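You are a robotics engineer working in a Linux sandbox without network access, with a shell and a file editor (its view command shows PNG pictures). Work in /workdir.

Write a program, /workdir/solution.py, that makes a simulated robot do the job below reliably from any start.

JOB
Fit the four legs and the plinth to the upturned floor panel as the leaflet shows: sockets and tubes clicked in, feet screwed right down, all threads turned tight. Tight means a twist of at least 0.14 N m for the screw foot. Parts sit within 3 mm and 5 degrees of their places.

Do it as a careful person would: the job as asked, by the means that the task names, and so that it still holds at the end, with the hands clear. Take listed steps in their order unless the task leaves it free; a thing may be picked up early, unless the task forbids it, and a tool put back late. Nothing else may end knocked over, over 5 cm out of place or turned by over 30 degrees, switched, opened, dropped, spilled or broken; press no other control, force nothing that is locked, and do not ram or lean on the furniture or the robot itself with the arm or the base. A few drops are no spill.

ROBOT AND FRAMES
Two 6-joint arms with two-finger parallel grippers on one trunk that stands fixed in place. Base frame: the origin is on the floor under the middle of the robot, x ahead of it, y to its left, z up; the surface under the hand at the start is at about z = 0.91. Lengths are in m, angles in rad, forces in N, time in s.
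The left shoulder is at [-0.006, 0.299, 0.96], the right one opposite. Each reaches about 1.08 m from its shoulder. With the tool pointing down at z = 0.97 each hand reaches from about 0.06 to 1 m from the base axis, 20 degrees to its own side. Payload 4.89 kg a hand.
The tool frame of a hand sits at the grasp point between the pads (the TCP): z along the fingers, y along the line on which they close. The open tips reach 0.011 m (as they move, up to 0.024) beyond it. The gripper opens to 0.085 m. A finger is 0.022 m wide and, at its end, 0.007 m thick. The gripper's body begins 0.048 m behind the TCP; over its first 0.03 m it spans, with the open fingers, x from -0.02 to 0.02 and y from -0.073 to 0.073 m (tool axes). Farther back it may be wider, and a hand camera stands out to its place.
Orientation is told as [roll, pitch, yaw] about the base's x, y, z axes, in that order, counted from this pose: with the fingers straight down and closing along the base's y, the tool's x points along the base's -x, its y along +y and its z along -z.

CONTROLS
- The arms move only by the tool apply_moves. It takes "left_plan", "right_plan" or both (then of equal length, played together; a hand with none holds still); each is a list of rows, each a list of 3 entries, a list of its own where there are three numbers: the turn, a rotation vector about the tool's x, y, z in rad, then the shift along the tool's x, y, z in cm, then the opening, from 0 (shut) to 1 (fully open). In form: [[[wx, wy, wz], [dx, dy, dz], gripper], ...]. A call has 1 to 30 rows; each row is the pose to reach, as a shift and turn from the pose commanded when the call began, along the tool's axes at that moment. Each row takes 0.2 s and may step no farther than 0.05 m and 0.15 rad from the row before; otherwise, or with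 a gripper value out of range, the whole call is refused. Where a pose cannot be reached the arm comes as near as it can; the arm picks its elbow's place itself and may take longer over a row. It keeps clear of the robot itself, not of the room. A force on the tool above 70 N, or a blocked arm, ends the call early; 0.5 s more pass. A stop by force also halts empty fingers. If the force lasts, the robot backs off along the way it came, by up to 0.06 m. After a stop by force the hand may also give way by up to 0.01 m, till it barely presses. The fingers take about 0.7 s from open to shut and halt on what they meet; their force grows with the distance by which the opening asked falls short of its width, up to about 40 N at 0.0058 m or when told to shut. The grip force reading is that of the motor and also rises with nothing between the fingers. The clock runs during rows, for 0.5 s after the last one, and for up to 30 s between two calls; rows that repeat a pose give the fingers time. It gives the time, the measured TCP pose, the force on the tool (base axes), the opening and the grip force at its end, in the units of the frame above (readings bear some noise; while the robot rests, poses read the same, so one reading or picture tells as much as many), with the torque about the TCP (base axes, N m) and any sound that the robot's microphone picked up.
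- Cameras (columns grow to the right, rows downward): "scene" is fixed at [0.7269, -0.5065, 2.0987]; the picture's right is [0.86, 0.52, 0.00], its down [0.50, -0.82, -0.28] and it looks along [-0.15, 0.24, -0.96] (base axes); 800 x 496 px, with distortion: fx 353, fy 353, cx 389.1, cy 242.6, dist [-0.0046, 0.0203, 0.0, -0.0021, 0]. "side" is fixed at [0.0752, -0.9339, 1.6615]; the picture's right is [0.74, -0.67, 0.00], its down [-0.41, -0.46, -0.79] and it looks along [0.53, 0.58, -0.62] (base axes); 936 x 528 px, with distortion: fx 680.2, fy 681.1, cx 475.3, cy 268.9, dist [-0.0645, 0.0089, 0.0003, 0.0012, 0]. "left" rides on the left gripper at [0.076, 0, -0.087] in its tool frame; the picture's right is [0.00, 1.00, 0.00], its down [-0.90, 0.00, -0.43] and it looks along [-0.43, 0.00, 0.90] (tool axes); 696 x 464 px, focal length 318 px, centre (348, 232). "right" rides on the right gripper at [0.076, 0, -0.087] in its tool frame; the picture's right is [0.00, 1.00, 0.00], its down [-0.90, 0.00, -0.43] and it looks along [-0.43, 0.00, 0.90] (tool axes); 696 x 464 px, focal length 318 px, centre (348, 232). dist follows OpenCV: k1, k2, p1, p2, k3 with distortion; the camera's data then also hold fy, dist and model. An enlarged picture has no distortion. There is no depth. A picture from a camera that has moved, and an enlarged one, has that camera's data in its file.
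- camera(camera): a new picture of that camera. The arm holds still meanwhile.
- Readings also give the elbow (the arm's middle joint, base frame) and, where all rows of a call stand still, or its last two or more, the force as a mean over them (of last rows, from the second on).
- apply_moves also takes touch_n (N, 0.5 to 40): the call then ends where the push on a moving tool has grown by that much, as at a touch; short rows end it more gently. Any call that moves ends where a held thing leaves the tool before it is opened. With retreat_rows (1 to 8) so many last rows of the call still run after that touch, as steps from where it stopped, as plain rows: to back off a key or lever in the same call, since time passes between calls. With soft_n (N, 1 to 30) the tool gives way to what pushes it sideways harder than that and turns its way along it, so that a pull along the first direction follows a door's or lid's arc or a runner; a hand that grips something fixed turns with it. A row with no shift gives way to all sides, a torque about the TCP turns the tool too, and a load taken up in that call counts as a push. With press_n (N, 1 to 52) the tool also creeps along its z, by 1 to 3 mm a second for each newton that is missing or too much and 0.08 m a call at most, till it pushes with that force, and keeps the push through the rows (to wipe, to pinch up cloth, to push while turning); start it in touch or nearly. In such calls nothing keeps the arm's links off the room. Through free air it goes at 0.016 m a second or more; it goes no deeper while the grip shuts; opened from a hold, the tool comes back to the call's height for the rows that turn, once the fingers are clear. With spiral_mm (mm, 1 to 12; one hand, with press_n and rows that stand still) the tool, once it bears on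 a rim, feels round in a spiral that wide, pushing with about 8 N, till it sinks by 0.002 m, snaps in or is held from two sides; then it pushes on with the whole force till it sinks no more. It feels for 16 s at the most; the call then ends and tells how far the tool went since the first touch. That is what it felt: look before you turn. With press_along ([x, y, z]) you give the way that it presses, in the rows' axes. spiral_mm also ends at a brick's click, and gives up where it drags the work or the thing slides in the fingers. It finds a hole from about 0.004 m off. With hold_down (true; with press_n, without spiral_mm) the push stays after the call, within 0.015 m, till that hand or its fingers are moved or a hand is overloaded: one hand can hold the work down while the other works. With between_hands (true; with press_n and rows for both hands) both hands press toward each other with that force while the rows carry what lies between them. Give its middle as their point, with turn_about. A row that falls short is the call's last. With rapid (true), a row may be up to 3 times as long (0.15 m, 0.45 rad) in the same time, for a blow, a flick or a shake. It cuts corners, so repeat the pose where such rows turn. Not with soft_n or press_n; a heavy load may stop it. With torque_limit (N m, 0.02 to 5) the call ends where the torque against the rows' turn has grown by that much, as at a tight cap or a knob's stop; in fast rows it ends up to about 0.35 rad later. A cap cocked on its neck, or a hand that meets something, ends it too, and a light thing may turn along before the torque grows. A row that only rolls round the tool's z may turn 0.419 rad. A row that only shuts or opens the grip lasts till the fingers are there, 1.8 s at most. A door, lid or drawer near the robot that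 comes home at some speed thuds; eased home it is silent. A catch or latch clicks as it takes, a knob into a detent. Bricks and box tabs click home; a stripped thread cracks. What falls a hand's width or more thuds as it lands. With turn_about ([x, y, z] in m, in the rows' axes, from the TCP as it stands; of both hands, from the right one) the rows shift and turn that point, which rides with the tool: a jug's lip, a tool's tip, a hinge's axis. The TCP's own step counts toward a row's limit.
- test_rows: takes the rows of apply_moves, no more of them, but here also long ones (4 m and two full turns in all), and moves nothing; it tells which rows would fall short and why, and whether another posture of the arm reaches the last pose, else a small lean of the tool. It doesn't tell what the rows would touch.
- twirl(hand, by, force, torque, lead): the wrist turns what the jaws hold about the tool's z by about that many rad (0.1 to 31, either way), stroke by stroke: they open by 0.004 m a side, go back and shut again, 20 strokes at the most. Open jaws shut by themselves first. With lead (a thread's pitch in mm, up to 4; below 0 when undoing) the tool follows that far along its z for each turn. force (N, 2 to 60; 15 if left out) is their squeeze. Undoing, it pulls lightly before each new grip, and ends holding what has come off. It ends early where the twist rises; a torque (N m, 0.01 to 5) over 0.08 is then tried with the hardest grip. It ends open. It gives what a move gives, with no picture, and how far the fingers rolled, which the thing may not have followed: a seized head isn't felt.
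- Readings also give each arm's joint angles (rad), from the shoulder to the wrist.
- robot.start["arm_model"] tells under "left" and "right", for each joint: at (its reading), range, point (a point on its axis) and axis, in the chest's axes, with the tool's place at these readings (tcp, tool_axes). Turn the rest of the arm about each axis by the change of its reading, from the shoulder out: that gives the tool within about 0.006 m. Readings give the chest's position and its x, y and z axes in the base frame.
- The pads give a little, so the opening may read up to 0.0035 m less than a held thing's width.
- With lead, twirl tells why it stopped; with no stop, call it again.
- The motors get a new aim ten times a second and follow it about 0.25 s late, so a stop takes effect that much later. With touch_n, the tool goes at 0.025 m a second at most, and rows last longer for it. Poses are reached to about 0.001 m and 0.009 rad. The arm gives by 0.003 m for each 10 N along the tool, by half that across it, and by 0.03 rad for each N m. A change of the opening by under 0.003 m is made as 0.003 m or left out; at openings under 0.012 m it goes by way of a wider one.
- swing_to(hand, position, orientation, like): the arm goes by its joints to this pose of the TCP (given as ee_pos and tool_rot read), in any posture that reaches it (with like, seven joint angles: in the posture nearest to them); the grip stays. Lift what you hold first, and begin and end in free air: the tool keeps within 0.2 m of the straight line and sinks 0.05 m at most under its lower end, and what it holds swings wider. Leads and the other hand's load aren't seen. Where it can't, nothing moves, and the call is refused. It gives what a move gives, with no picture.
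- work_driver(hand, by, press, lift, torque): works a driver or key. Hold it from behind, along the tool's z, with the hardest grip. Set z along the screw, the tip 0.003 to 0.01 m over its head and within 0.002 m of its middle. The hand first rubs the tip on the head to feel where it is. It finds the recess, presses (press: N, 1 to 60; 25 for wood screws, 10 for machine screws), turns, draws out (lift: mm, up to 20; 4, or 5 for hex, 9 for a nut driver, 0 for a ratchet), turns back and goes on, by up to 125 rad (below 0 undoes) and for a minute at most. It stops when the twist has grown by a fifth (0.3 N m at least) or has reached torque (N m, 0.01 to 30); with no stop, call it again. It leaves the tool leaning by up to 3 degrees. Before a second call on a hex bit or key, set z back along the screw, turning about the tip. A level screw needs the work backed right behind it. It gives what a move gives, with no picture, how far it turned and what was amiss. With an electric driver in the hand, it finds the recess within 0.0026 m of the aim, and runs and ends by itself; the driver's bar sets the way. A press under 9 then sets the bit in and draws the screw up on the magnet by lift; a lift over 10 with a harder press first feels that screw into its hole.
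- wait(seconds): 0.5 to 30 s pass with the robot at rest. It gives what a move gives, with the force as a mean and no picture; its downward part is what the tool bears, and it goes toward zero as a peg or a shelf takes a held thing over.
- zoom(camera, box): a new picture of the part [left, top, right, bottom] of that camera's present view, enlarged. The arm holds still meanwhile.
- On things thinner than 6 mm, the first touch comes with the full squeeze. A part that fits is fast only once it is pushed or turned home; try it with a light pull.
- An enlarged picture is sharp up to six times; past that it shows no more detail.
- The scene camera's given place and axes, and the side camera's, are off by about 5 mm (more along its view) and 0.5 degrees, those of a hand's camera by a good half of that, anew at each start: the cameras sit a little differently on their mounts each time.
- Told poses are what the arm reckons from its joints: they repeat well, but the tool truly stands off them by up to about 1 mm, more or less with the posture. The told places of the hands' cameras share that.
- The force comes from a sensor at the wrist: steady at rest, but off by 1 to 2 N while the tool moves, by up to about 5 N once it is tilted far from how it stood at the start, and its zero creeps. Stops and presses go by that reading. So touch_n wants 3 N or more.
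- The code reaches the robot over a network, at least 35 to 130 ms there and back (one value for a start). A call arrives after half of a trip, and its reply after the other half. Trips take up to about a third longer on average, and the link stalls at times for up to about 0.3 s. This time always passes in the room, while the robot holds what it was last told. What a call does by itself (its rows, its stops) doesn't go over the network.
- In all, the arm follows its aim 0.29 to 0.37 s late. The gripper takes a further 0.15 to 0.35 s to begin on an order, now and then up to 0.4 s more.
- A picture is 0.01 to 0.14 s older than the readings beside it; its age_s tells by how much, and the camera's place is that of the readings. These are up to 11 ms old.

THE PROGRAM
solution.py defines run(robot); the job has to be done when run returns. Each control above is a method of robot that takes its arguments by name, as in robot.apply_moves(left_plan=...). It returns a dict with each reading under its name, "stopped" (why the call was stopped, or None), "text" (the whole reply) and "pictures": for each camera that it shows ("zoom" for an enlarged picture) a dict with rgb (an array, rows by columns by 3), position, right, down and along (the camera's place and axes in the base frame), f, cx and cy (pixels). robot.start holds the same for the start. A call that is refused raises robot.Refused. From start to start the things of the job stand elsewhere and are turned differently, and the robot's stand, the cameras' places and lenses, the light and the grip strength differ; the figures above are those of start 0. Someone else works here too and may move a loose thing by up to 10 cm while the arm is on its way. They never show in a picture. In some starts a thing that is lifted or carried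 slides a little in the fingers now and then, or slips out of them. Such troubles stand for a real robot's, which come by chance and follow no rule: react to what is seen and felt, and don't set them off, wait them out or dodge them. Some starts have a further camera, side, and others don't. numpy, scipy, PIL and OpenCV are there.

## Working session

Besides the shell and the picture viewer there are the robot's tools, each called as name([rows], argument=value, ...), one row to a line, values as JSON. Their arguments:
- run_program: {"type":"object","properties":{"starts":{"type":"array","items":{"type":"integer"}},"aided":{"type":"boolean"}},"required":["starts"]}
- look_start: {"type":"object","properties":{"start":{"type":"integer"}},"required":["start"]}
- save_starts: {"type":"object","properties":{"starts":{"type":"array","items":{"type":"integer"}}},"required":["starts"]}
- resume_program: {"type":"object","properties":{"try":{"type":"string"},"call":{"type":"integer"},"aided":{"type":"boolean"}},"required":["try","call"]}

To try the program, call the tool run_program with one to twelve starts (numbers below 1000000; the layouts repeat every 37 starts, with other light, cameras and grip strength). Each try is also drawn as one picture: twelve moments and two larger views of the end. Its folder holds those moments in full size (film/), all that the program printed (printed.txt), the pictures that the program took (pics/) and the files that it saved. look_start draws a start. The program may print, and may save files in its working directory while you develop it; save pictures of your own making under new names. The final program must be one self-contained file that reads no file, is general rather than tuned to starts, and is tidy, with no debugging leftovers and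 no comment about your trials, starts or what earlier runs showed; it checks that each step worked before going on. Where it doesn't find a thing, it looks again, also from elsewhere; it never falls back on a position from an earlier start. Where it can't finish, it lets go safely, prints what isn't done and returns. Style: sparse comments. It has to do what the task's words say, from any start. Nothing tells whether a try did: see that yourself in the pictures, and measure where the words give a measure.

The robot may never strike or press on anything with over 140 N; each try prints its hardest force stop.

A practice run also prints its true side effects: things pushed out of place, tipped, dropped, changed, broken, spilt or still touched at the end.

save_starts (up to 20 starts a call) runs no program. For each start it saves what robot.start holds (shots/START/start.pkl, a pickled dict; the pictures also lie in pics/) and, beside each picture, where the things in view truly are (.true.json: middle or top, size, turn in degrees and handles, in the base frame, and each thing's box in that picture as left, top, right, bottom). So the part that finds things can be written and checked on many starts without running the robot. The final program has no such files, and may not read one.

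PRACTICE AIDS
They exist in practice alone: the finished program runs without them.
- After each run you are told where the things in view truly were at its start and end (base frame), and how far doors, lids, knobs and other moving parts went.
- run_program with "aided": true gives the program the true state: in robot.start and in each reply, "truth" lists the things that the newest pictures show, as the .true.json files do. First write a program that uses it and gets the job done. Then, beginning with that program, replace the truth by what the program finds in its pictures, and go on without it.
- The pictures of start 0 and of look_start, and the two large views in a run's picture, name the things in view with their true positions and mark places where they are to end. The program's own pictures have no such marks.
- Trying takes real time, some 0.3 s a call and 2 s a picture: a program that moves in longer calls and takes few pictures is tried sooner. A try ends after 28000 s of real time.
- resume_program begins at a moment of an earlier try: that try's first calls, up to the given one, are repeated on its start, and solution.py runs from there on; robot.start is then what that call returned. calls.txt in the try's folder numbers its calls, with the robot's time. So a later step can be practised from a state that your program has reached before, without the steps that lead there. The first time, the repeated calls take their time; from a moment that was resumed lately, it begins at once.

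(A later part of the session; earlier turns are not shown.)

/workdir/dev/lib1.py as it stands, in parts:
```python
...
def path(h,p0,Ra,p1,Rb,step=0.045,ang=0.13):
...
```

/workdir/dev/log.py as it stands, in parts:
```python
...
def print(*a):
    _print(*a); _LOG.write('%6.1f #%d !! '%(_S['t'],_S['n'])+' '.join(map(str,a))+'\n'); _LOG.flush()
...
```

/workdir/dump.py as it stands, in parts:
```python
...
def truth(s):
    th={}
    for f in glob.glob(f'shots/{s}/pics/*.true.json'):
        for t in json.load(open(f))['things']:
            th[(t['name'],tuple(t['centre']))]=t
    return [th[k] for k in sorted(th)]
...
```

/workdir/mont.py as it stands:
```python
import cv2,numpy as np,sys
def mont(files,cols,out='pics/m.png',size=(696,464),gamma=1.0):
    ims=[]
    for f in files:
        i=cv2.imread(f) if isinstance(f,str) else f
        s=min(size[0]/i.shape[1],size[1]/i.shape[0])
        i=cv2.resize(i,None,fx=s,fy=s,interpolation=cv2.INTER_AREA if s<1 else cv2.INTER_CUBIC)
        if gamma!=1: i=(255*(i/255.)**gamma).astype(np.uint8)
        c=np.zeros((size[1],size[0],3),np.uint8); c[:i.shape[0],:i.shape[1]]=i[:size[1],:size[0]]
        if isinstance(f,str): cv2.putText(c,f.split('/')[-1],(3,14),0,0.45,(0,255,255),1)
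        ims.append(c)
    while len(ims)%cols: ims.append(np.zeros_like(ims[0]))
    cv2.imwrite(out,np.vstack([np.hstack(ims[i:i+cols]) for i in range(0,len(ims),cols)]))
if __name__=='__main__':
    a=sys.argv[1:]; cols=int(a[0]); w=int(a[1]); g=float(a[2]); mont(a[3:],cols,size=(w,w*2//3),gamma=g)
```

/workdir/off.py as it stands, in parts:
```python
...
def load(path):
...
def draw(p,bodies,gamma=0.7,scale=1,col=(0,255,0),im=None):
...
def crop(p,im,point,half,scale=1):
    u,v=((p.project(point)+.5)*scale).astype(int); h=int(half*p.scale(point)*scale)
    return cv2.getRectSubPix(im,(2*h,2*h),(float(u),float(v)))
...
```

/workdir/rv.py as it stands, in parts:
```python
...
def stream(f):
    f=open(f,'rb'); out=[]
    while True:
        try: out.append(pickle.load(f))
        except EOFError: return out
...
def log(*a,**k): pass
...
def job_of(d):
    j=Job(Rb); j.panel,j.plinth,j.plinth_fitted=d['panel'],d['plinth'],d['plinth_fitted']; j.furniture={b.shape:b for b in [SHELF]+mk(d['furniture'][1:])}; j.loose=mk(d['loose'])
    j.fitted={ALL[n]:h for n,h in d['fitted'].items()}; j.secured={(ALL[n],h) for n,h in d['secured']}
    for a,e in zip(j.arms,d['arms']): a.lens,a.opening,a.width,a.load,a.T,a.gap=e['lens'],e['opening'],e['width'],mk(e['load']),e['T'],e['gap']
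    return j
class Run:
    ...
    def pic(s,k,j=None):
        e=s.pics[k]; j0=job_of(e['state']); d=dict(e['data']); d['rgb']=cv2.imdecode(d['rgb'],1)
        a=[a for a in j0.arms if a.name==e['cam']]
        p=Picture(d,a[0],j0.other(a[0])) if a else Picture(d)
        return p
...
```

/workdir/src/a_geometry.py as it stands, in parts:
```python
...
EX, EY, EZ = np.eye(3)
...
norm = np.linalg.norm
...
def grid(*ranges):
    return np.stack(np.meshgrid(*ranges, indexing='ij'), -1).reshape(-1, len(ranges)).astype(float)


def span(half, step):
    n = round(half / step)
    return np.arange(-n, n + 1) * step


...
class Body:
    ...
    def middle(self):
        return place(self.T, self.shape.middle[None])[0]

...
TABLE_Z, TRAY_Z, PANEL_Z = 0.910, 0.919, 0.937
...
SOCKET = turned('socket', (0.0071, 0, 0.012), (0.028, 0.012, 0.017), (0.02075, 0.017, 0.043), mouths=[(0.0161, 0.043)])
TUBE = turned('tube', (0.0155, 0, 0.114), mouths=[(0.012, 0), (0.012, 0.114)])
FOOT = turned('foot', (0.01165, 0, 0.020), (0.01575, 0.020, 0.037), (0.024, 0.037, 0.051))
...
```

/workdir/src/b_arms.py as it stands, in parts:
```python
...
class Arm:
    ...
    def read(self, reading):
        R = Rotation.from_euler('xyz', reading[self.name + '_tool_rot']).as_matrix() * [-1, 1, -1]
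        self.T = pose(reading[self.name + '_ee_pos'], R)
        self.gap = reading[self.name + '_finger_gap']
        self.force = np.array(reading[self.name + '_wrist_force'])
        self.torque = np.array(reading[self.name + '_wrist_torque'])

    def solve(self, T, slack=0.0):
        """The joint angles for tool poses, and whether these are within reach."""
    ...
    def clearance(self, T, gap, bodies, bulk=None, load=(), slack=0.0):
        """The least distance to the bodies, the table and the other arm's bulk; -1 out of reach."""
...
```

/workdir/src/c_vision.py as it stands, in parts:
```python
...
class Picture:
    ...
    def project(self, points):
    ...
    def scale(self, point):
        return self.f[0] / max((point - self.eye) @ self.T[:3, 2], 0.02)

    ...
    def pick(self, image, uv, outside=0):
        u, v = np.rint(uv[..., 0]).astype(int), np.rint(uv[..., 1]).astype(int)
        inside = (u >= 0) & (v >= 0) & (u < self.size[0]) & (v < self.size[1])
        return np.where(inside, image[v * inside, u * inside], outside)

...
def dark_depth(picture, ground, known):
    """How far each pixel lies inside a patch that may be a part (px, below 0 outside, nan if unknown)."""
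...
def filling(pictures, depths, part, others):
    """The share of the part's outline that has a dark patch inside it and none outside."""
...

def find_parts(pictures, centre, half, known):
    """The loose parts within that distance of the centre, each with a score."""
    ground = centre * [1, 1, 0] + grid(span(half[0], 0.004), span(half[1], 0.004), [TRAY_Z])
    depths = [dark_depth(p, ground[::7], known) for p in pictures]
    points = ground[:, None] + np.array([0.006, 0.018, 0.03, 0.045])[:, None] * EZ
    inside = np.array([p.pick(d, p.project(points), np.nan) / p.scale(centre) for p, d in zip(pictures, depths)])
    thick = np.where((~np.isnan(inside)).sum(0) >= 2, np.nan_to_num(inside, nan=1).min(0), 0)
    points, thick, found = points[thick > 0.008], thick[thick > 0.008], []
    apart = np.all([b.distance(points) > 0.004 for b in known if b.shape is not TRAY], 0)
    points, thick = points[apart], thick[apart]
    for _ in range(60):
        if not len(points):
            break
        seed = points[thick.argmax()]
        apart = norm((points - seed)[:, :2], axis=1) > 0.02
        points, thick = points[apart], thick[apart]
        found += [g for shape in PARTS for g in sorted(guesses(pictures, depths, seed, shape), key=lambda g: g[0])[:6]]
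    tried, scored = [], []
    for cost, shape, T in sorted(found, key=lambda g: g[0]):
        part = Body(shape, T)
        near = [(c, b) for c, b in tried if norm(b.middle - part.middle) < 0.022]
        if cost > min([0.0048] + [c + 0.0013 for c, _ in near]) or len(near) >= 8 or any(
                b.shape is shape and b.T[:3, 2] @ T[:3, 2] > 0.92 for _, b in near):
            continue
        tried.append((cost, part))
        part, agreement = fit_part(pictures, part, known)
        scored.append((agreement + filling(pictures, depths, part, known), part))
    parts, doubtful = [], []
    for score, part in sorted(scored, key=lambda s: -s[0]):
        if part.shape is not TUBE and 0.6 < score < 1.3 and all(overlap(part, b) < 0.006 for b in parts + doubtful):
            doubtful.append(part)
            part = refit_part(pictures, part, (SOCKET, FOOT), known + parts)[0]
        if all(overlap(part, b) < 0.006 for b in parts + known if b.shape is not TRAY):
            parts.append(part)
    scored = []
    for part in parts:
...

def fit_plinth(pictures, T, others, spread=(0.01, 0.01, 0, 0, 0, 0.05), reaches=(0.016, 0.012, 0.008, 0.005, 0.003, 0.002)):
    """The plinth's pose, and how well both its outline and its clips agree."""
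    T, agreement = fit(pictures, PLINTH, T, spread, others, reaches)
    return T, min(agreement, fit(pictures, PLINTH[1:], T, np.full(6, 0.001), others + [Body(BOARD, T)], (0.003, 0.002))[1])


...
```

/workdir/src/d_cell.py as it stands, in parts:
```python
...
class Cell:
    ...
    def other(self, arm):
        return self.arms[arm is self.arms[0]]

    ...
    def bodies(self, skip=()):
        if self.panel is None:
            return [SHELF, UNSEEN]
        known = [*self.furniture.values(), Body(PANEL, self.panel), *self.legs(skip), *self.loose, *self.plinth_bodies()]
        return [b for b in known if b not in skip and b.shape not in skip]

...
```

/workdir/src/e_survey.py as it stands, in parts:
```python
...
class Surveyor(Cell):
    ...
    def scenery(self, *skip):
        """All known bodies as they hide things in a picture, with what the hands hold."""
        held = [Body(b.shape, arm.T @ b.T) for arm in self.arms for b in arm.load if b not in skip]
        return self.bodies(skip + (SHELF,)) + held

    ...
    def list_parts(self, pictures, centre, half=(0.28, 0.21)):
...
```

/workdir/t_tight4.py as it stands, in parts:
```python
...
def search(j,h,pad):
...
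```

```bash
cd /workdir; sed -n '/^ 306.3/,/^ 530/p' runs/036_start179/log.txt | cut -c1-230 | head -60; python3 - <<'P'
from rv import *
r=Run('036_start179'); j=job_of(r.states[148])
for b in j.loose: print(b.shape.name,b.middle.round(3),np.degrees(np.arccos(b.T[2,2])).round(),round(b.score,2))
a=j.arms[0]; print(a.T.round(3),a.gap,np.degrees(a.solve(a.T)[0]).round())
for b in j.bodies(): print(b.shape.name, round(1e3*float(a.clearance(a.T,a.gap,[b])),1),end='; ')
P
python3 rv.py 036_start179 42 43 44 47
```

```text
 306.3 #145 p43 inspect tube 0.7 [0.87, -0.19, 1.09] ERR [1.2, -0.6, 1.3] tilt 90.9/90
 306.3 #145 p43 plan 1.38 16.3 74.6 [107.5, 14.8, 20.0, -0.1]
 309.2 #147 p44 before 0.74 0.93
 310.6 #148 p44 short [-7.5, -9.3, -43.9] [-0.1, -1.1, 1.8] [0.21, -0.11, -0.03]
 311.7 #149 p44 short [-7.3, -9.7, -43.8] [0.3, -0.5, 2.1] [0.18, 0.0, -0.05]
 311.7 #149 p44 trouble 
 311.7 #149 !! Trying again: a tube could not be reached.
 316.8 #151 p44 TEXT heard: thud
 319.3 #154 p46 panel 0.72 [-3.2, 0.7] PERR [1.7, -0.4]
 329.3 #162 p50 listed [0.62, 0.31, 0.94] found=[('tube', np.float64(1.67)), ('tube', np.float64(1.67)), ('tube', np.float64(1.58)), ('tube', np.float64(0.85)), ('foot', np.float64(1.78)), ('foot', np.float64(1.64)), ('foot', np.f
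 340.4 #166 p52 inspect tube 0.76 [0.18, 0.53, -0.3] ERR [0.6, -0.1, 1.1] tilt 91.1/90
 340.4 #166 p52 plan 1.68 4.3 -86.7 [102.1, -14.2, 20.0, -0.1]
 347.7 #169 p53 before 0.73 1.18
 352.6 #171 p53 gripped 31.7
 373.8 #179 p55 in hand 0.86 [0.32, 0.09, -0.21] [-0.01, 1.05, -0.33] ERR [1.0, 0.8, 0.8] tilt 1.0/1
 373.8 #179 p55 panel 0.63 [2.82, 0.79] PERR [-1.5, 0.3]
 373.8 #179 p55 target 0.65 [-0.8, -0.92, -0.79] PERR [1.3, 1.1]
 379.2 #181 p55 lowered 4 [0.1, 0.1, 3.3] [-0.6, 0.4, 1.2]
 380.3 #182 p55 press 32 [0.6, 0.5, 16.5] 1046.9
 381.4 #183 p55 TEXT heard: snap
 381.4 #183 p55 press 48 [3.7, 3.0, 34.1] 1045.8 sounds=heard: snap
 397.0 #191 p57 inspect tube 0.76 [0.9, -0.25, -0.03] ERR [1.2, 0.3, 0.4] tilt 89.7/90
 397.0 #191 p57 plan 1.76 29.0 60.7 [96.3, 14.3, 12.0, 1.1]
 402.6 #193 p58 before 0.87 2.25
 407.4 #195 p58 gripped 31.7
 426.4 #202 p60 in hand 0.79 [-1.76, -0.47, 2.9] [0.02, 1.84, -0.06] ERR [0.6, -0.3, 1.1] tilt 2.0/2
 426.4 #202 p60 panel 0.81 [-0.21, -1.65] PERR [0.7, 0.3]
 426.4 #202 p60 target 0.79 [0.13, 0.91, -0.14] PERR [0.4, -1.4]
 431.8 #204 p60 lowered 4 [0.19, 0.49, 2.64] [-0.7, 1.2, 1.4]
 433.1 #205 p60 press 32 [-4.3, -0.4, 13.1] 1041.2
 434.4 #206 p60 press 48 [-5.4, -1.3, 25.9] 1040.8
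 435.5 #207 p60 press 50 [-5.5, -2.2, 35.7] 1040.3
 444.7 #214 p62 panel 0.73 [0.09, -0.85] PERR [0.8, 0.0]
 444.7 #214 p62 target 0.72 [-0.71, 0.41, 0.37] PERR [0.9, -0.8]
 450.9 #217 p62 press 45 [-0.6, -0.3, 27.2] 1082.2
 453.0 #218 p62 TEXT heard: snap
 453.0 #218 p62 press 60 [-4.1, -1.8, 45.1] 1081.4 sounds=heard: snap
 454.7 #219 p62 pressed home 0.17
 455.7 #220 p62 STOP stopped in row 2 (right hand): the held thing left the tool; the commanded pose is now the measured one
 466.1 #225 p64 inspect tube 0.38 [17.8, 8.1, -12.4] ERR [11.3, 13.4, -1.0] tilt 126.5/117
 466.1 #225 p64 trouble 
 466.1 #225 !! Trying again: a tube is no longer where it was.
 473.5 #230 p66 panel 0.75 [-1.46, 0.94] PERR [0.1, -0.4]
 483.3 #238 p70 listed [0.73, 0.23, 0.97] found=[('tube', np.float64(1.58)), ('foot', np.float64(1.78)), ('foot', np.float64(1.67))]
 495.1 #243 p72 inspect tube 0.72 [-0.73, -0.14, -1.67] ERR [0.0, -0.2, -1.0] tilt 89.6/90
 495.1 #243 p72 plan 1.08 44.9 -45.0 [109.0, -8.0, 16.0, 0.0]
 500.8 #245 p73 before 0.63 0.68
 505.2 #247 p73 gripped 31.9
 521.8 #254 p75 make way [0.0, 1.0, 0.0] [30.0, 30.0, 30.0] 20.8
 531.4 #257 p75 in hand 0.92 [-1.27, 0.06, 0.42] [0.11, -0.57, 0.09] ERR [-0.8, -0.3, 0.0] tilt 0.7/1
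 531.4 #257 p75 panel 0.74 [0.5, -2.64] PERR [-1.3, 0.5]
 531.4 #257 p75 target 0.8 [1.35, 1.15, -0.36] PERR [-0.8, -2.1]
 536.9 #259 p75 lowered 4 [0.61, 0.12, 1.73] [-0.3, 0.4, 0.1]
 538.2 #260 p75 press 32 [1.7, 1.1, 21.6] 1054.3
 539.5 #261 p75 TEXT heard: snap
 539.5 #261 p75 press 48 [8.5, 5.5, 40.5] 1053.1 sounds=heard: snap
 557.6 #273 p79 listed [0.64, 0.4, 0.94] found=[('foot', np.float64(1.78)), ('foot', np.float64(1.67)), ('foot', np.float64(1.31))]
 570.9 #282 p83 listed [0.64, -0.32, 0.94] found=[('foot', np.float64(1.8)), ('foot', np.float64(1.67)), ('foot', np.float64(1.31)), ('foot', np.float64(1.07))]
 597.5 #292 p87 listed [0.64, 0.04, 0.94] found=[('foot', np.float64(1.8)), ('foot', np.float64(1.67)), ('foot', np.float64(1.31)), ('foot', np.float64(1.07))]
 609.0 #300 p91 listed [0.94, 0.4, 0.94] found=[('foot', np.float64(1.8)), ('foot', np.float64(1.44)), ('foot', np.float64(1.33)), ('foot', np.float64(1.07))]
tube [ 0.681 -0.223  0.935] 91.0 1.67
tube [ 0.697 -0.344  0.936] 91.0 1.58
tube [0.619 0.311 0.936] 91.0 1.4
foot [ 0.623 -0.318  0.944] 2.0 1.78
foot [0.695 0.427 0.943] 2.0 1.65
foot [0.762 0.301 0.945] 5.0 1.55
[[-0.619 -0.765 -0.177  0.66 ]
 [-0.736  0.644 -0.21   0.359]
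 [ 0.274 -0.    -0.962  0.994]
 [ 0.     0.     0.     1.   ]] 0.0516 [-11.  21.  85.  93.  80.  38.]
shelf 30.0; leaflet 30.0; tray 30.0; stand 30.0; panel 30.0; socket 30.0; socket 30.0; socket 30.0; socket 30.0; tube 30.0; tube 30.0; tube 30.0; foot 30.0; foot 30.0; foot 30.0; board 30.0; clip 30.0; clip 30.0; 
```

View /workdir/pics/m.png

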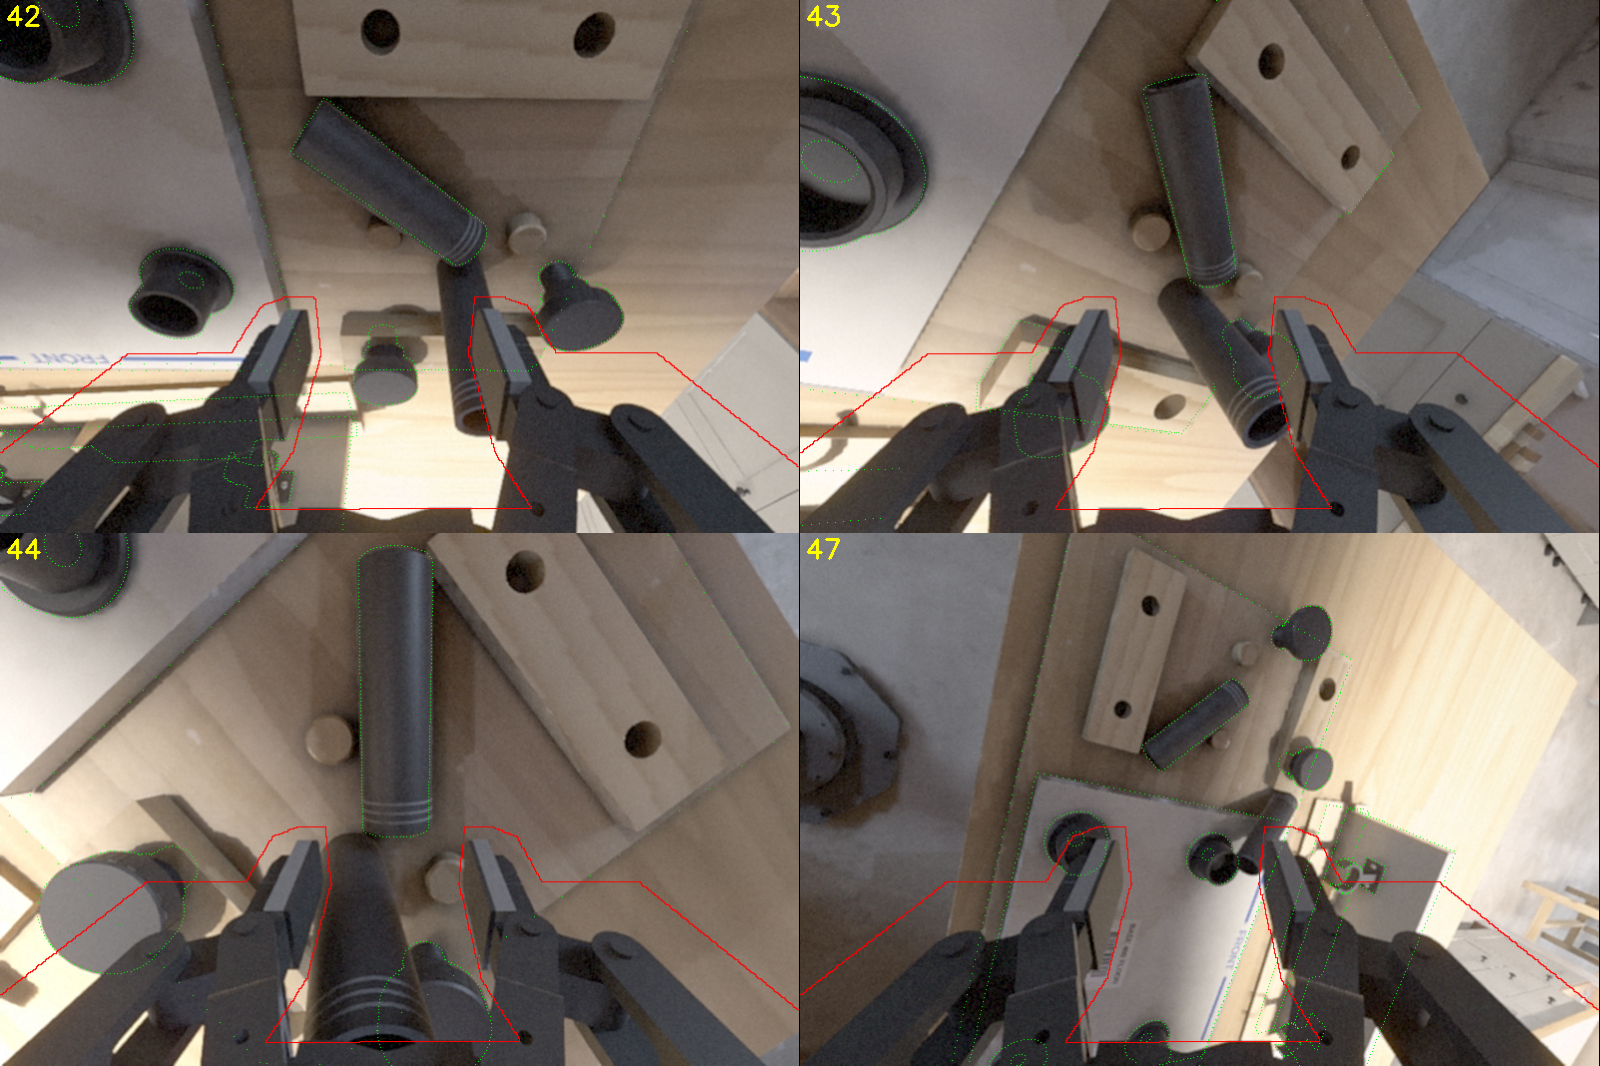

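```bash
cd /workdir; grep -h listed runs/036_start179/log.txt | head -2 | sed 's/np.float64//g' | cut -c1-330; grep -h listed runs/036_start175/log.txt | head -2 | sed 's/np.float64//g' | cut -c1-330; grep -h listed runs/036_start150/log.txt | head -2 | sed 's/np.float64//g' | cut -c1-330; cat t_v.py; sed -n '/^ 5[5-9]/,$p' runs/036_start179/log.txt | sed 's/np.float64//g' | cut -c1-150 | tail -32;  python3 rv.py 036_start179 11 12 13 14
```

```text
  74.6 #47 p22 listed [0.64, 0.42, 0.94] found=[('socket', (1.65)), ('socket', (1.57)), ('tube', (1.4)), ('foot', (1.65)), ('foot', (1.55))]
  74.6 #47 p22 listed [0.64, -0.34, 0.94] found=[('socket', (1.82)), ('socket', (1.73)), ('socket', (1.65)), ('socket', (1.57)), ('tube', (1.67)), ('tube', (1.58)), ('tube', (1.4)), ('foot', (1.78)), ('foot', (1.65)), ('foot', (1.55))]
  74.3 #47 p22 listed [0.58, 0.33, 0.94] found=[('socket', (1.48)), ('socket', (1.36)), ('tube', (1.51)), ('tube', (1.15)), ('foot', (1.78)), ('foot', (1.37))]
  74.3 #47 p22 listed [0.58, -0.43, 0.94] found=[('socket', (1.77)), ('socket', (1.69)), ('socket', (1.48)), ('socket', (1.36)), ('tube', (1.51)), ('tube', (1.25)), ('tube', (1.15)), ('foot', (1.85)), ('foot', (1.78)), ('foot', (1.73)), ('foot', (1.37))]
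  89.7 #48 p22 listed [0.74, 0.33, 0.94] found=[('socket', (1.75)), ('socket', (1.54)), ('tube', (1.79)), ('foot', (1.82)), ('foot', (1.05))]
  89.7 #48 p22 listed [0.74, -0.43, 0.94] found=[('socket', (1.75)), ('socket', (1.73)), ('socket', (1.54)), ('socket', (1.25)), ('tube', (1.79)), ('tube', (1.62)), ('tube', (1.48)), ('foot', (1.82)), ('foot', (1.42)), ('foot', (1.36)), ('foot', (1.05))]
from rv import *
import sys
ims=[]
for a in sys.argv[1:]:
    run,ks=a.split(':'); r=Run(run)
    for k in map(int,ks.split(',')):
        im=(255*(r.pic(k).rgb/255)**.7).astype(np.uint8)[...,::-1].copy(); cv2.putText(im,run[-7:]+' %d'%k,(5,25),0,.8,(0,255,255),2); ims.append(im)
mont(ims,2 if len(ims)<5 else 3,size=(696,464) if len(ims)<5 else (540,360))
 557.6 #273 p79 listed [0.64, 0.4, 0.94] found=[('foot', (1.78)), ('foot', (1.67)), ('foot', (1.31))]
 570.9 #282 p83 listed [0.64, -0.32, 0.94] found=[('foot', (1.8)), ('foot', (1.67)), ('foot', (1.31)), ('foot', (1.07))]
 597.5 #292 p87 listed [0.64, 0.04, 0.94] found=[('foot', (1.8)), ('foot', (1.67)), ('foot', (1.31)), ('foot', (1.07))]
 609.0 #300 p91 listed [0.94, 0.4, 0.94] found=[('foot', (1.8)), ('foot', (1.44)), ('foot', (1.33)), ('foot', (1.07))]
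 630.0 #309 p95 listed [0.94, -0.32, 0.94] found=[('foot', (1.8)), ('foot', (1.61)), ('foot', (1.44)), ('foot', (1.33))]
 652.9 #319 p99 listed [0.94, 0.04, 0.94] found=[('foot', (1.8)), ('foot', (1.61)), ('foot', (1.44)), ('foot', (1.33))]
 669.3 #328 p103 listed [0.64, -0.66, 0.94] found=[('foot', (1.8)), ('foot', (1.61)), ('foot', (1.44)), ('foot', (1.33))]
 686.0 #337 p107 listed [0.64, 0.74, 0.94] found=[('foot', (1.8)), ('foot', (1.61)), ('foot', (1.44)), ('foot', (1.33))]
 698.3 #346 p111 listed [0.94, -0.66, 0.94] found=[('foot', (1.8)), ('foot', (1.61)), ('foot', (1.44)), ('foot', (1.33))]
 713.8 #355 p115 listed [0.94, 0.74, 0.94] found=[('foot', (1.8)), ('foot', (1.61)), ('foot', (1.44)), ('foot', (1.33))]
 731.0 #365 p119 listed [0.69, -0.96, 0.94] found=[('foot', (1.8)), ('foot', (1.61)), ('foot', (1.44)), ('foot', (1.33))]
 747.9 #374 p123 listed [0.69, 1.04, 0.94] found=[('foot', (1.8)), ('foot', (1.61)), ('foot', (1.44)), ('foot', (1.33))]
 759.8 #382 p127 listed [0.54, 0.3, 0.94] found=[('foot', (1.8)), ('foot', (1.61)), ('foot', (1.61)), ('foot', (1.3))]
 780.4 #391 p131 listed [0.54, -0.42, 0.94] found=[('foot', (1.61)), ('foot', (1.61)), ('foot', (1.55)), ('foot', (1.3))]
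 795.3 #400 p135 listed [0.54, -0.06, 0.94] found=[('foot', (1.61)), ('foot', (1.61)), ('foot', (1.55)), ('foot', (1.3))]
 809.5 #409 p139 listed [0.84, 0.3, 0.94] found=[('tube', (1.33)), ('foot', (1.61)), ('foot', (1.55)), ('foot', (1.5)), ('foot', (1.25))]
 825.8 #413 p141 inspect tube 0.68 [-0.02, -0.2, 0.49] ERR [0.7, -0.3, 1.3] tilt 117.7/117
 825.8 #413 p141 plan 1.24 37.4 -80.3 [56.0, -9.5, 20.0, 0.0]
 833.8 #416 p142 before 0.78 2.45
 838.8 #418 p142 gripped 31.7
 861.6 #426 p144 in hand 0.78 [1.52, -0.31, 0.94] [-0.02, 1.24, 0.05] ERR [0.6, -0.1, 0.5] tilt 1.2/2
 861.6 #426 p144 panel 0.76 [-1.79, 1.58] PERR [1.1, -0.9]
 861.6 #426 p144 target 0.81 [1.21, -1.32, -0.85] PERR [-0.7, 0.7]
 867.0 #428 p144 lowered 4 [0.1, 0.2, 3.1] [-0.4, -0.7, 1.2]
 868.1 #429 p144 press 32 [3.1, 1.0, 23.4] 999.7
 869.2 #430 p144 TEXT heard: snap
 869.2 #430 p144 press 48 [6.1, 1.7, 33.8] 998.5 sounds=heard: snap
 876.5 #434 !! Not done: foot 1, foot 2, foot 3, foot 4, plinth.
 876.5 #434 !! end t=876 calls 434 pics 144 cpu 104
```

View /workdir/pics/m.png

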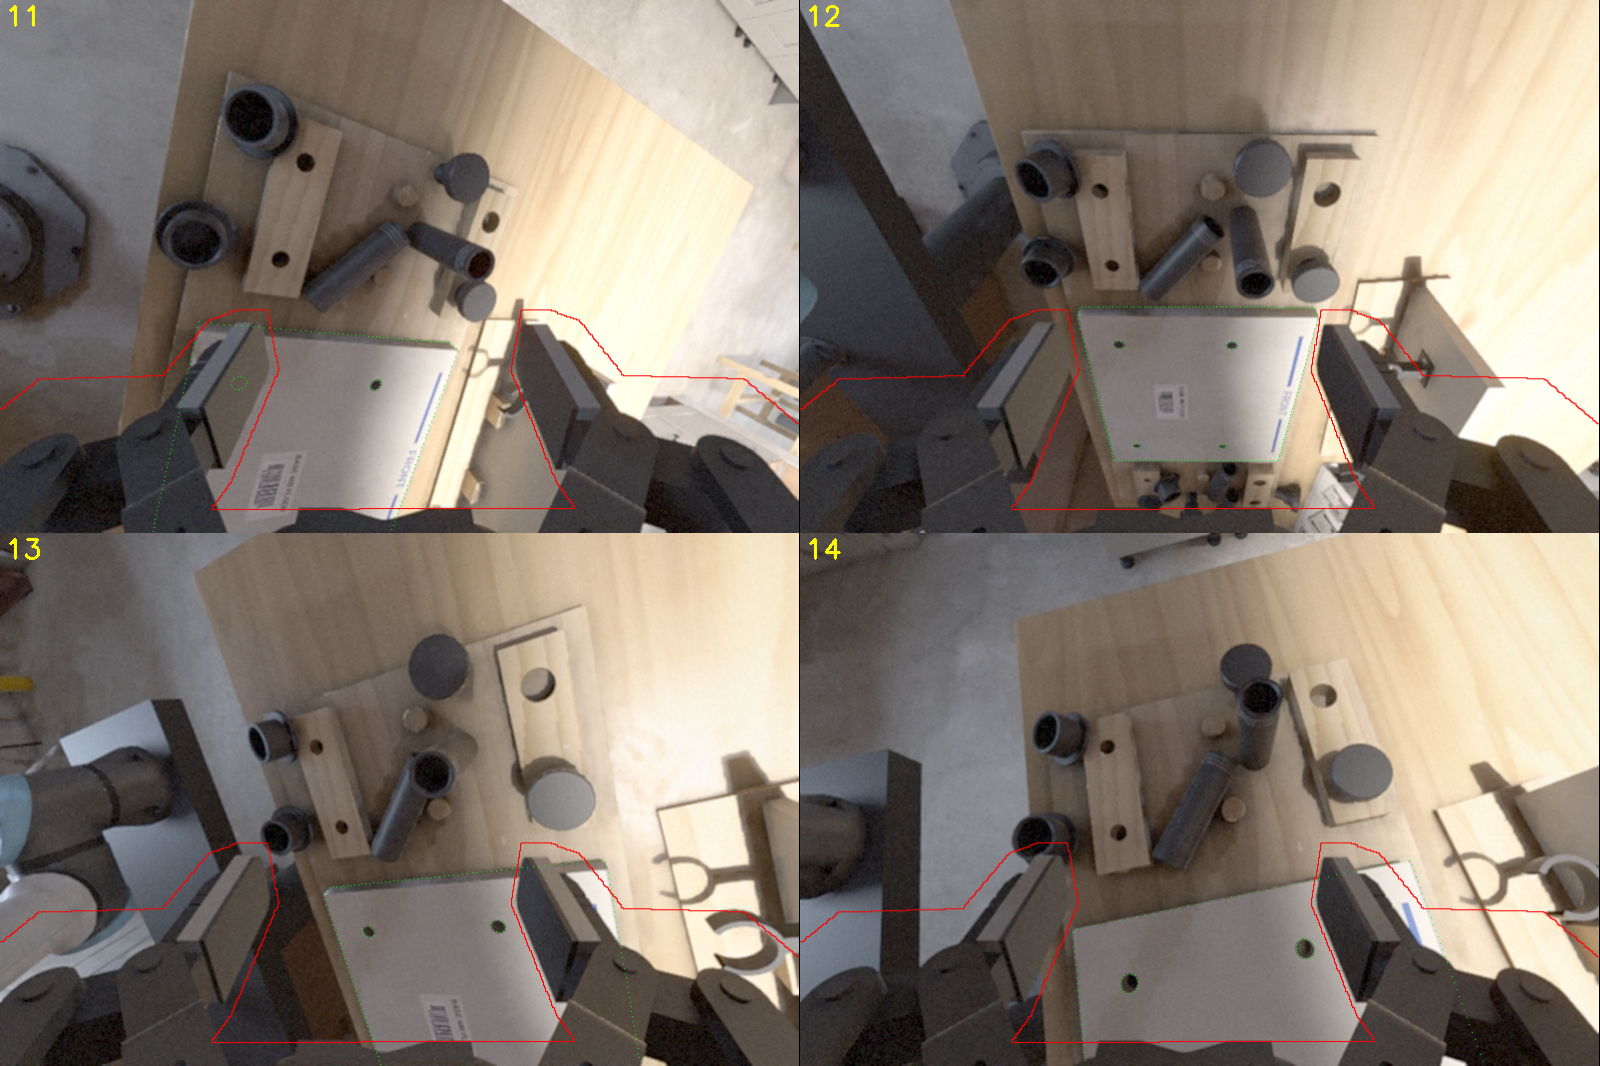

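```bash
cd /workdir; cat > t_x.py <<'P'
from rv import *
import sys,inspect
src=open('src/c_vision.py').read(); s=src[src.index('def find_parts'):src.index('def fit_plinth')]
s=s.replace("        found += [g","        if norm(seed[:2]-W[:2])<.04: print('seed',seed.round(3))\n        found += [g")
s=s.replace("        near = [(c, b)","        if shape is TUBE and norm(part.middle-W)<.03: print('guess',round(cost,4),part.middle.round(3),np.degrees(np.arccos(T[2,2])).round())\n        near = [(c, b)")
s=s.replace("        scored.append((agreement + filling(pictures, depths, part, known), part))","        scored.append((agreement + filling(pictures, depths, part, known), part))\n        if norm((part.middle-W)[:2])<.03: print('  fit',shape.name,round(agreement,2),round(scored[-1][0],2),part.middle.round(3),np.degrees(np.arccos(part.T[2,2])).round())")
s=s.replace("    scored = []\n    for part in parts","    print([(b.shape.name,b.middle.round(3).tolist()) for b in parts])\n    scored = []\n    for part in parts")
exec(s)
for run,ks,W,side in (('036_start179',(11,12,13,14),[0.686,0.356,0.976],1),('036_start150',(11,12,13,14),[0.812,0.195,0.976],1)):
    W=np.array(W); r=Run(run); j=job_of(r.states[49]); j.loose=[]
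    ps=[r.pic(k) for k in ks]
    print(run); out=find_parts(ps,j.panel[:3,3]+.38*side*EY,(.28,.21),j.scenery())
    print([(round(s,2),b.shape.name) for s,b in out])
P
python3 t_x.py | cut -c1-420
```

```text
036_start179
[('socket', [0.501, 0.415, 0.939]), ('foot', [0.695, 0.427, 0.943]), ('socket', [0.474, 0.313, 0.94]), ('foot', [0.762, 0.301, 0.945]), ('tube', [0.62, 0.311, 0.934]), ('tube', [0.72, 0.626, 0.918]), ('tube', [0.432, 0.195, 0.987]), ('foot', [0.68, 0.604, 0.971]), ('socket', [0.347, 0.275, 0.951])]
[(np.float64(1.65), 'socket'), (np.float64(1.65), 'foot'), (np.float64(1.57), 'socket'), (np.float64(1.55), 'foot'), (np.float64(1.4), 'tube'), (np.float64(0.42), 'tube'), (np.float64(0.07), 'tube'), (np.float32(0.22), 'foot'), (np.float64(0.37), 'socket')]
036_start150
[('foot', [0.799, 0.364, 0.935]), ('tube', [0.792, 0.274, 0.936]), ('socket', [0.709, 0.21, 0.941]), ('socket', [0.59, 0.312, 0.94]), ('foot', [0.919, 0.228, 0.935]), ('foot', [0.518, 0.277, 0.936]), ('tube', [0.963, 0.233, 0.968])]
[(np.float64(1.82), 'foot'), (np.float64(1.79), 'tube'), (np.float64(1.75), 'socket'), (np.float64(1.54), 'socket'), (np.float64(1.05), 'foot'), (np.float64(0.34), 'foot'), (np.float64(-0.38), 'tube')]
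```

```bash
cd /workdir; cat > t_x.py <<'P'
from rv import *
ims=[]
for run,ks,W,side in (('036_start179',(11,12,13,14),[0.686,0.356,0.976],1),('036_start150',(11,12,13,14),[0.812,0.195,0.976],1)):
    W=np.array(W); r=Run(run); j=job_of(r.states[49]); j.loose=[]
    c=j.panel[:3,3]+.38*side*EY
    ground = c * [1, 1, 0] + grid(span(.28, 0.004), span(.21, 0.004), [TRAY_Z])
    for k in ks:
        p=r.pic(k); d=dark_depth(p,ground[::7],j.scenery())
        pts=W*[1,1,0]+(TRAY_Z+np.array([.006,.018,.03,.045,.07,.1]))[:,None]*EZ
        print(run,k,(1e3*p.pick(d,p.project(pts),np.nan)/p.scale(c)).round(1))
        im=draw(p,[],gamma=.6); m=(np.nan_to_num(d,nan=-1)>0).astype(np.uint8); im[(m>0)&(cv2.erode(m,np.ones((3,3)))==0)]=(0,255,0); im[np.isnan(d)]//=2
        ims.append(cv2.resize(crop(p,im,W,.1),(380,380)))
mont(ims,4,size=(380,380))
P
python3 t_x.py; cat det.sh t_det.py
```

```text
036_start179 11 [10.2 11.3 12.2 12.2 14.4  4.1]
036_start179 12 [5.6 5.4 5.9 6.  6.6 9.2]
036_start179 13 [-14.  -11.1  -7.8  -4.9   3.4  14. ]
036_start179 14 [ 0.5  0.5  1.7  1.7  0.5 11.9]
036_start150 11 [ 3.1  7.   9.6 11.1 11.7  2.5]
036_start150 12 [8.1 9.5 8.9 7.4 8.7 7.8]
036_start150 13 [-2.4 -2.3 -2.3 -3.3  0.5 13.1]
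036_start150 14 [ 3.8  7.2  8.6 10.5 14.  21.3]
python3 t_det.py 0 1 2 3 4 5 6 7 > /tmp/a.txt & python3 t_det.py 8 9 10 11 17 23 25 29 > /tmp/b.txt; wait; cat /tmp/a.txt /tmp/b.txt | sed 's/np.float64//g; s/leg //g; s/screw //g'
from off import *
import sys
NAME={'leg socket':SOCKET,'leg tube':TUBE,'screw foot':FOOT}
files=sorted(glob.glob('runs/01[5-8]_*/data.pkl'),key=lambda f:int(f.split('start')[1].split('/')[0]))
if len(sys.argv)>1: files=[f for f in files if f.split('start')[1].split('/')[0] in sys.argv[1:]]
ims=[]
for f in files:
    d=load(f); s=f.split('start')[1].split('/')[0]; t0=time.time(); res=[]
    tray=Body(TRAY,find_tray([p for p in d['pics'] if p.tag.startswith('side')],d['panel']))
    pl=[t for t in d['truth'] if t['name']=='plinth board'][0]; PT=pose(pl['centre'][:2]+[pl['centre'][2]-.0725])@turn(EZ,rad(pl['yaw']+90))@along(EX,-.0285)
    for tag,sg in (('side_left',1),('side_right',-1)):
        pics=[p for p in d['pics'] if p.tag==tag]
        r=find_parts(pics,d['panel'][:3,3]+[0,.38*sg,0],(.28,.21),[Body(PANEL,d['panel']),tray,Body(LEAFLET,d['leaflet'])]+[Body(x,PT) for x in PLINTH])
        res+=r
        for p in pics[:4]:
            im=None
            for sc,b in r: im=draw(p,[b],col={SOCKET:(0,255,0),TUBE:(255,255,0),FOOT:(0,255,255)}[b.shape],im=im)
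            ims.append(im[:330,80:620])
    out=[]; used=set(); errs=[]; scs=[]
    for t in d['truth']:
        if t['name'] not in NAME: continue
        i=int(np.argmin([norm(b.middle-t['centre']) for _,b in res])); sc,b=res[i]; e=norm(b.middle-t['centre'])*1e3
        tilt=np.degrees(np.arccos(b.T[2,2])); et=min(abs(tilt-t['tilt']),abs(180-tilt-t['tilt']) if b.shape is TUBE else 999)
        if e<20: used.add(i)
        if b.shape is not NAME[t['name']] or e>4 or et>6: out.append(f"{t['name']}{t['centre']} tilt{t['tilt']} -> {b.shape.name} e{e:.1f} tilt{tilt:.0f} sc{sc:.2f}")
        else: errs.append((e,et)); scs.append(sc)
    print(s,f'{time.time()-t0:.0f}s','err',np.max(errs,0).round(1),'minscore %.2f'%min(scs),'extra',[(b.shape.name,b.middle.round(2).tolist(),round(sc,2)) for i,(sc,b) in enumerate(res) if i not in used and sc>0.8],*out,flush=True)
if len(files)<=2: mont(ims,4,size=(500,306))
```

View /workdir/pics/m.png

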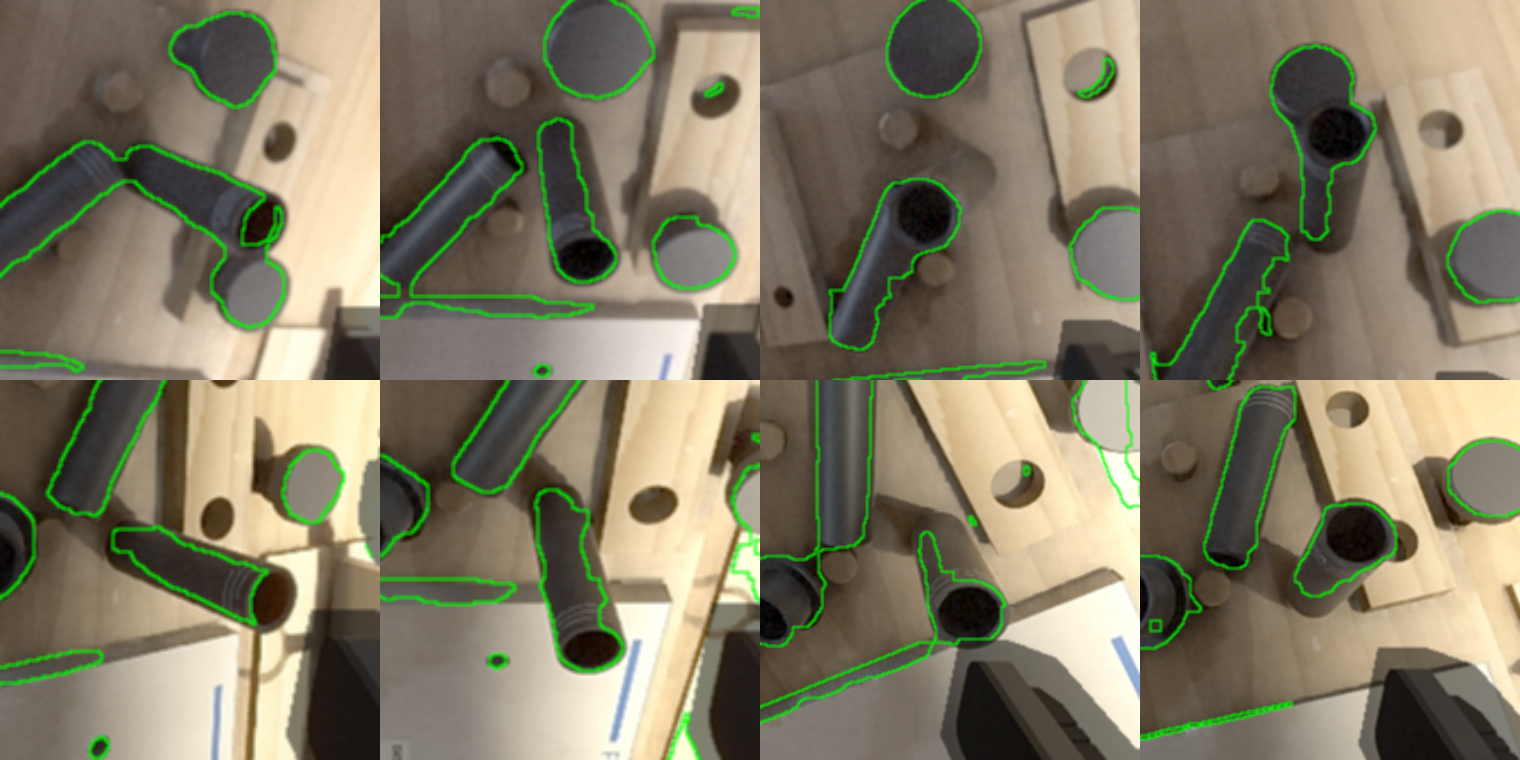

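```bash
cd /workdir; cat > mk_sv.py <<'P'
# collects the survey pictures of logged runs -> sv/NAME.pkl
from rv import *
import os,re
from dump import truth
os.makedirs('sv',exist_ok=True); seen=set()
for f in sorted(glob.glob('runs/*/pics.pkl'),reverse=True):
    d=os.path.dirname(f); s=int(d.split('start')[1])
    if s in seen: continue
    m=re.search(r'#(\d+) p(\d+) listed',open(d+'/log.txt').read())
    if not m or int(m.group(2)) not in(21,22) or int(m.group(1))>70: continue
    n,N=map(int,m.groups()); fh=open(f,'rb'); P=[pickle.load(fh) for _ in range(N)]
    L,R=P[N-12:N-8],P[N-6:N-2]
    if [p['cam'] for p in L+R]!=['left']*4+['right']*4 or L[0]['data']['rgb'] is None: continue
    st=[x for x in stream(d+'/states.pkl') if x['n']==n]
    if not st: continue
    seen.add(s); pickle.dump(dict(L=L,R=R,state=st[0],truth=P[-1]['truth']),open('sv/%03d.pkl'%s,'wb'))
print(len(seen),sorted(seen))
P
python3 mk_sv.py; cat dump.py | head -20; cat > t_sv.py <<'P'
from rv import *
import sys,os
from dump import truth
NAME={'leg socket':SOCKET,'leg tube':TUBE,'screw foot':FOOT}
def pic(e):
    j0=job_of(e['state']); d=dict(e['data']); d['rgb']=cv2.imdecode(d['rgb'],1); a=[a for a in j0.arms if a.name==e['cam']][0]
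    return Picture(d,a,j0.other(a))
def load_sv(s):
    d=pickle.load(open('sv/%03d.pkl'%s,'rb')); j=job_of(d['state']); j.loose=[]
    return j,[[pic(e) for e in d[k]] for k in 'LR'],[t for t in truth(s%37) if t['name'] in NAME]
if __name__=='__main__':
  S=sorted(int(f[:3]) for f in os.listdir('sv'))
  S=S[int(sys.argv[1][1])::2] if sys.argv[1][0]=='h' else list(map(int,sys.argv[1:]))
  for s in S:
    j,sides,tr=load_sv(s); t0=time.time()
    for a,ps in zip(j.arms,sides): j.list_parts(ps,j.panel[:3,3]+.38*a.side*EY)
    out=[]; used=set(); scs=[]
    for t in tr:
        b=min(j.loose,key=lambda b:norm(b.middle-t['centre'])); e=1e3*norm(b.middle-t['centre'])
        tilt=np.degrees(np.arccos(b.T[2,2].clip(-1,1))); et=min(abs(tilt-t['tilt']),abs(180-tilt-t['tilt']) if b.shape is TUBE else 999)
        if e<20: used.add(id(b))
        if e>=20: out.append(f"MISS {t['name'].split()[1]}{t['centre']} t{t['tilt']}")
        elif b.shape is not NAME[t['name']] or e>5 or et>8: out.append(f"off {t['name'].split()[1]}{t['centre']} t{t['tilt']}>{b.shape.name} e{e:.0f} t{tilt:.0f} s{b.score:.1f}")
        else: scs.append(b.score)
    out+=[f'EXTRA {b.shape.name}{b.middle.round(2).tolist()} s{b.score:.1f}' for b in j.loose if id(b) not in used]
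    print(s,f'{time.time()-t0:.0f}s min{min(scs):.1f}',*out,flush=True)
P
cat > sv.sh <<'P'
OMP_NUM_THREADS=1 python3 t_sv.py h0 > /tmp/a.txt & OMP_NUM_THREADS=1 python3 t_sv.py h1 > /tmp/b.txt; wait; sort -n /tmp/a.txt /tmp/b.txt > $1; grep -E 'MISS|off|EXTRA' $1; wc -l $1; awk '{s+=$2} END{print s/NR}' $1
P
time bash sv.sh /tmp/sv0.txt
```

```text
54 [0, 3, 8, 11, 23, 28, 30, 38, 39, 40, 43, 44, 46, 47, 48, 49, 60, 62, 64, 65, 66, 69, 77, 80, 82, 84, 85, 87, 88, 97, 99, 102, 103, 106, 115, 116, 121, 122, 126, 127, 128, 129, 130, 131, 132, 133, 135, 139, 140, 148, 150, 175, 179, 183]
import json,glob,sys,pickle
import numpy as np
def truth(s):
    th={}
    for f in glob.glob(f'shots/{s}/pics/*.true.json'):
        for t in json.load(open(f))['things']:
            th[(t['name'],tuple(t['centre']))]=t
    return [th[k] for k in sorted(th)]
if __name__=='__main__':
  for s in range(37):
    th=truth(s)
    d=pickle.load(open(f'shots/{s}/start.pkl','rb'))
    g=lambda n:[(t['centre'],t['yaw'],t['tilt']) for t in th if t['name']==n]
    print(s,len(th),'side' in d['pictures'],'board',g('leg parts board'),'pan',g('unit floor panel'),'pl',g('plinth board'),'S',[t['tilt'] for t in th if t['name']=='leg socket'],'T',[t['tilt'] for t in th if t['name']=='leg tube'],'F',[t['tilt'] for t in th if t['name']=='screw foot'], set((t['name'],tuple(t['size'])) for t in th if tuple(t['size']) not in {(0.8, 0.335, 0.031),(0.058, 0.058, 0.043),(0.031, 0.031, 0.114),(0.4, 0.083, 0.145),(0.049, 0.049, 0.051),(0.364, 0.301, 0.018)}))
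0 /tmp/sv0.txtTraceback (most recent call last):
  File "/workdir/t_sv.py", line 16, in <module>
    for a,ps in zip(j.arms,sides): j.list_parts(ps,j.panel[:3,3]+.38*a.side*EY)
                                   ~~~~~~~~~~~~^^^^^^^^^^^^^^^^^^^^^^^^^^^^^^^^
  File "/workdir/src/e_survey.py", line 69, in list_parts
    log('listed', centre, found=[(b.shape.name, round(b.score, 2)) for b in self.loose])
    ^^^
NameError: name 'log' is not defined
Traceback (most recent call last):
  File "/workdir/t_sv.py", line 16, in <module>
    for a,ps in zip(j.arms,sides): j.list_parts(ps,j.panel[:3,3]+.38*a.side*EY)
                                   ~~~~~~~~~~~~^^^^^^^^^^^^^^^^^^^^^^^^^^^^^^^^
  File "/workdir/src/e_survey.py", line 69, in list_parts
    log('listed', centre, found=[(b.shape.name, round(b.score, 2)) for b in self.loose])
    ^^^
NameError: name 'log' is not defined
awk: cmd. line:1: fatal: division by zero attempted

real	0m13.881s
user	0m22.047s
sys	0m1.882s
```

```bash
cd /workdir; sed -i 's/^for f in sorted(glob.glob(.\/workdir\/src/def log(*a,**k): pass\n&/' off.py; head -4 off.py | cut -c1-80; time bash sv.sh /tmp/sv0.txt
```

```text
# offline helpers: load src, collected data
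import glob,pickle,time,numpy as np,cv2
def log(*a,**k): pass
for f in sorted(glob.glob('/workdir/src/*.py')): exec(compile(open(f).read(),f,'
Still running in the background as job /tmp/bash_jobs.1000/a30688fd1a07 (pid 14491).
```

```bash
cd /workdir; cat /tmp/bash_jobs.1000/a30688fd1a07/rc; cat /tmp/bash_jobs.1000/a30688fd1a07/stdout | cut -c1-220; wc -l /tmp/a.txt /tmp/b.txt; pgrep -f t_sv.py
```

```text
0
# offline helpers: load src, collected data
import glob,pickle,time,numpy as np,cv2
def log(*a,**k): pass
for f in sorted(glob.glob('/workdir/src/*.py')): exec(compile(open(f).read(),f,'
11 32s min1.6 off socket[0.637, -0.42, 0.94] t0>socket e9 t156 s1.5 off foot[0.916, -0.313, 0.945] t0>foot e10 t29 s1.6
43 15s min1.6 MISS tube[0.62, 0.26, 0.976] t0
48 18s min1.5 off socket[0.637, -0.42, 0.94] t0>socket e6 t153 s1.4 off foot[0.916, -0.313, 0.945] t0>foot e3 t8 s1.6
62 14s min1.5 off foot[0.797, 0.343, 0.945] t0>foot e7 t23 s1.7
64 39s min1.1 MISS tube[0.658, -0.315, 0.976] t0 MISS tube[0.685, 0.495, 0.926] t90
66 16s min1.6 MISS tube[0.601, -0.276, 0.976] t0
85 29s min1.5 off socket[0.637, -0.42, 0.94] t0>socket e4 t157 s1.5
121 25s min1.2 MISS foot[0.88, 0.365, 0.929] t71
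122 28s min1.5 off foot[0.916, -0.313, 0.945] t0>foot e3 t8 s1.6
128 13s min1.3 MISS tube[0.784, -0.299, 0.976] t0
129 43s min1.5 MISS foot[0.774, -0.376, 0.929] t71
132 24s min1.4 off socket[0.592, -0.391, 0.947] t0>socket e3 t149 s1.5 MISS tube[0.757, -0.395, 0.976] t0
140 16s min1.6 MISS tube[0.601, -0.276, 0.976] t0
150 31s min1.1 MISS tube[0.812, 0.195, 0.976] t0
175 27s min1.1 MISS tube[0.658, -0.315, 0.976] t0
179 15s min1.4 MISS tube[0.686, 0.356, 0.976] t0 MISS foot[0.824, -0.304, 0.929] t71
183 22s min1.5 MISS tube[0.701, -0.36, 0.976] t0
54 /tmp/sv0.txt
26
  27 /tmp/a.txt
  27 /tmp/b.txt
  54 total
```

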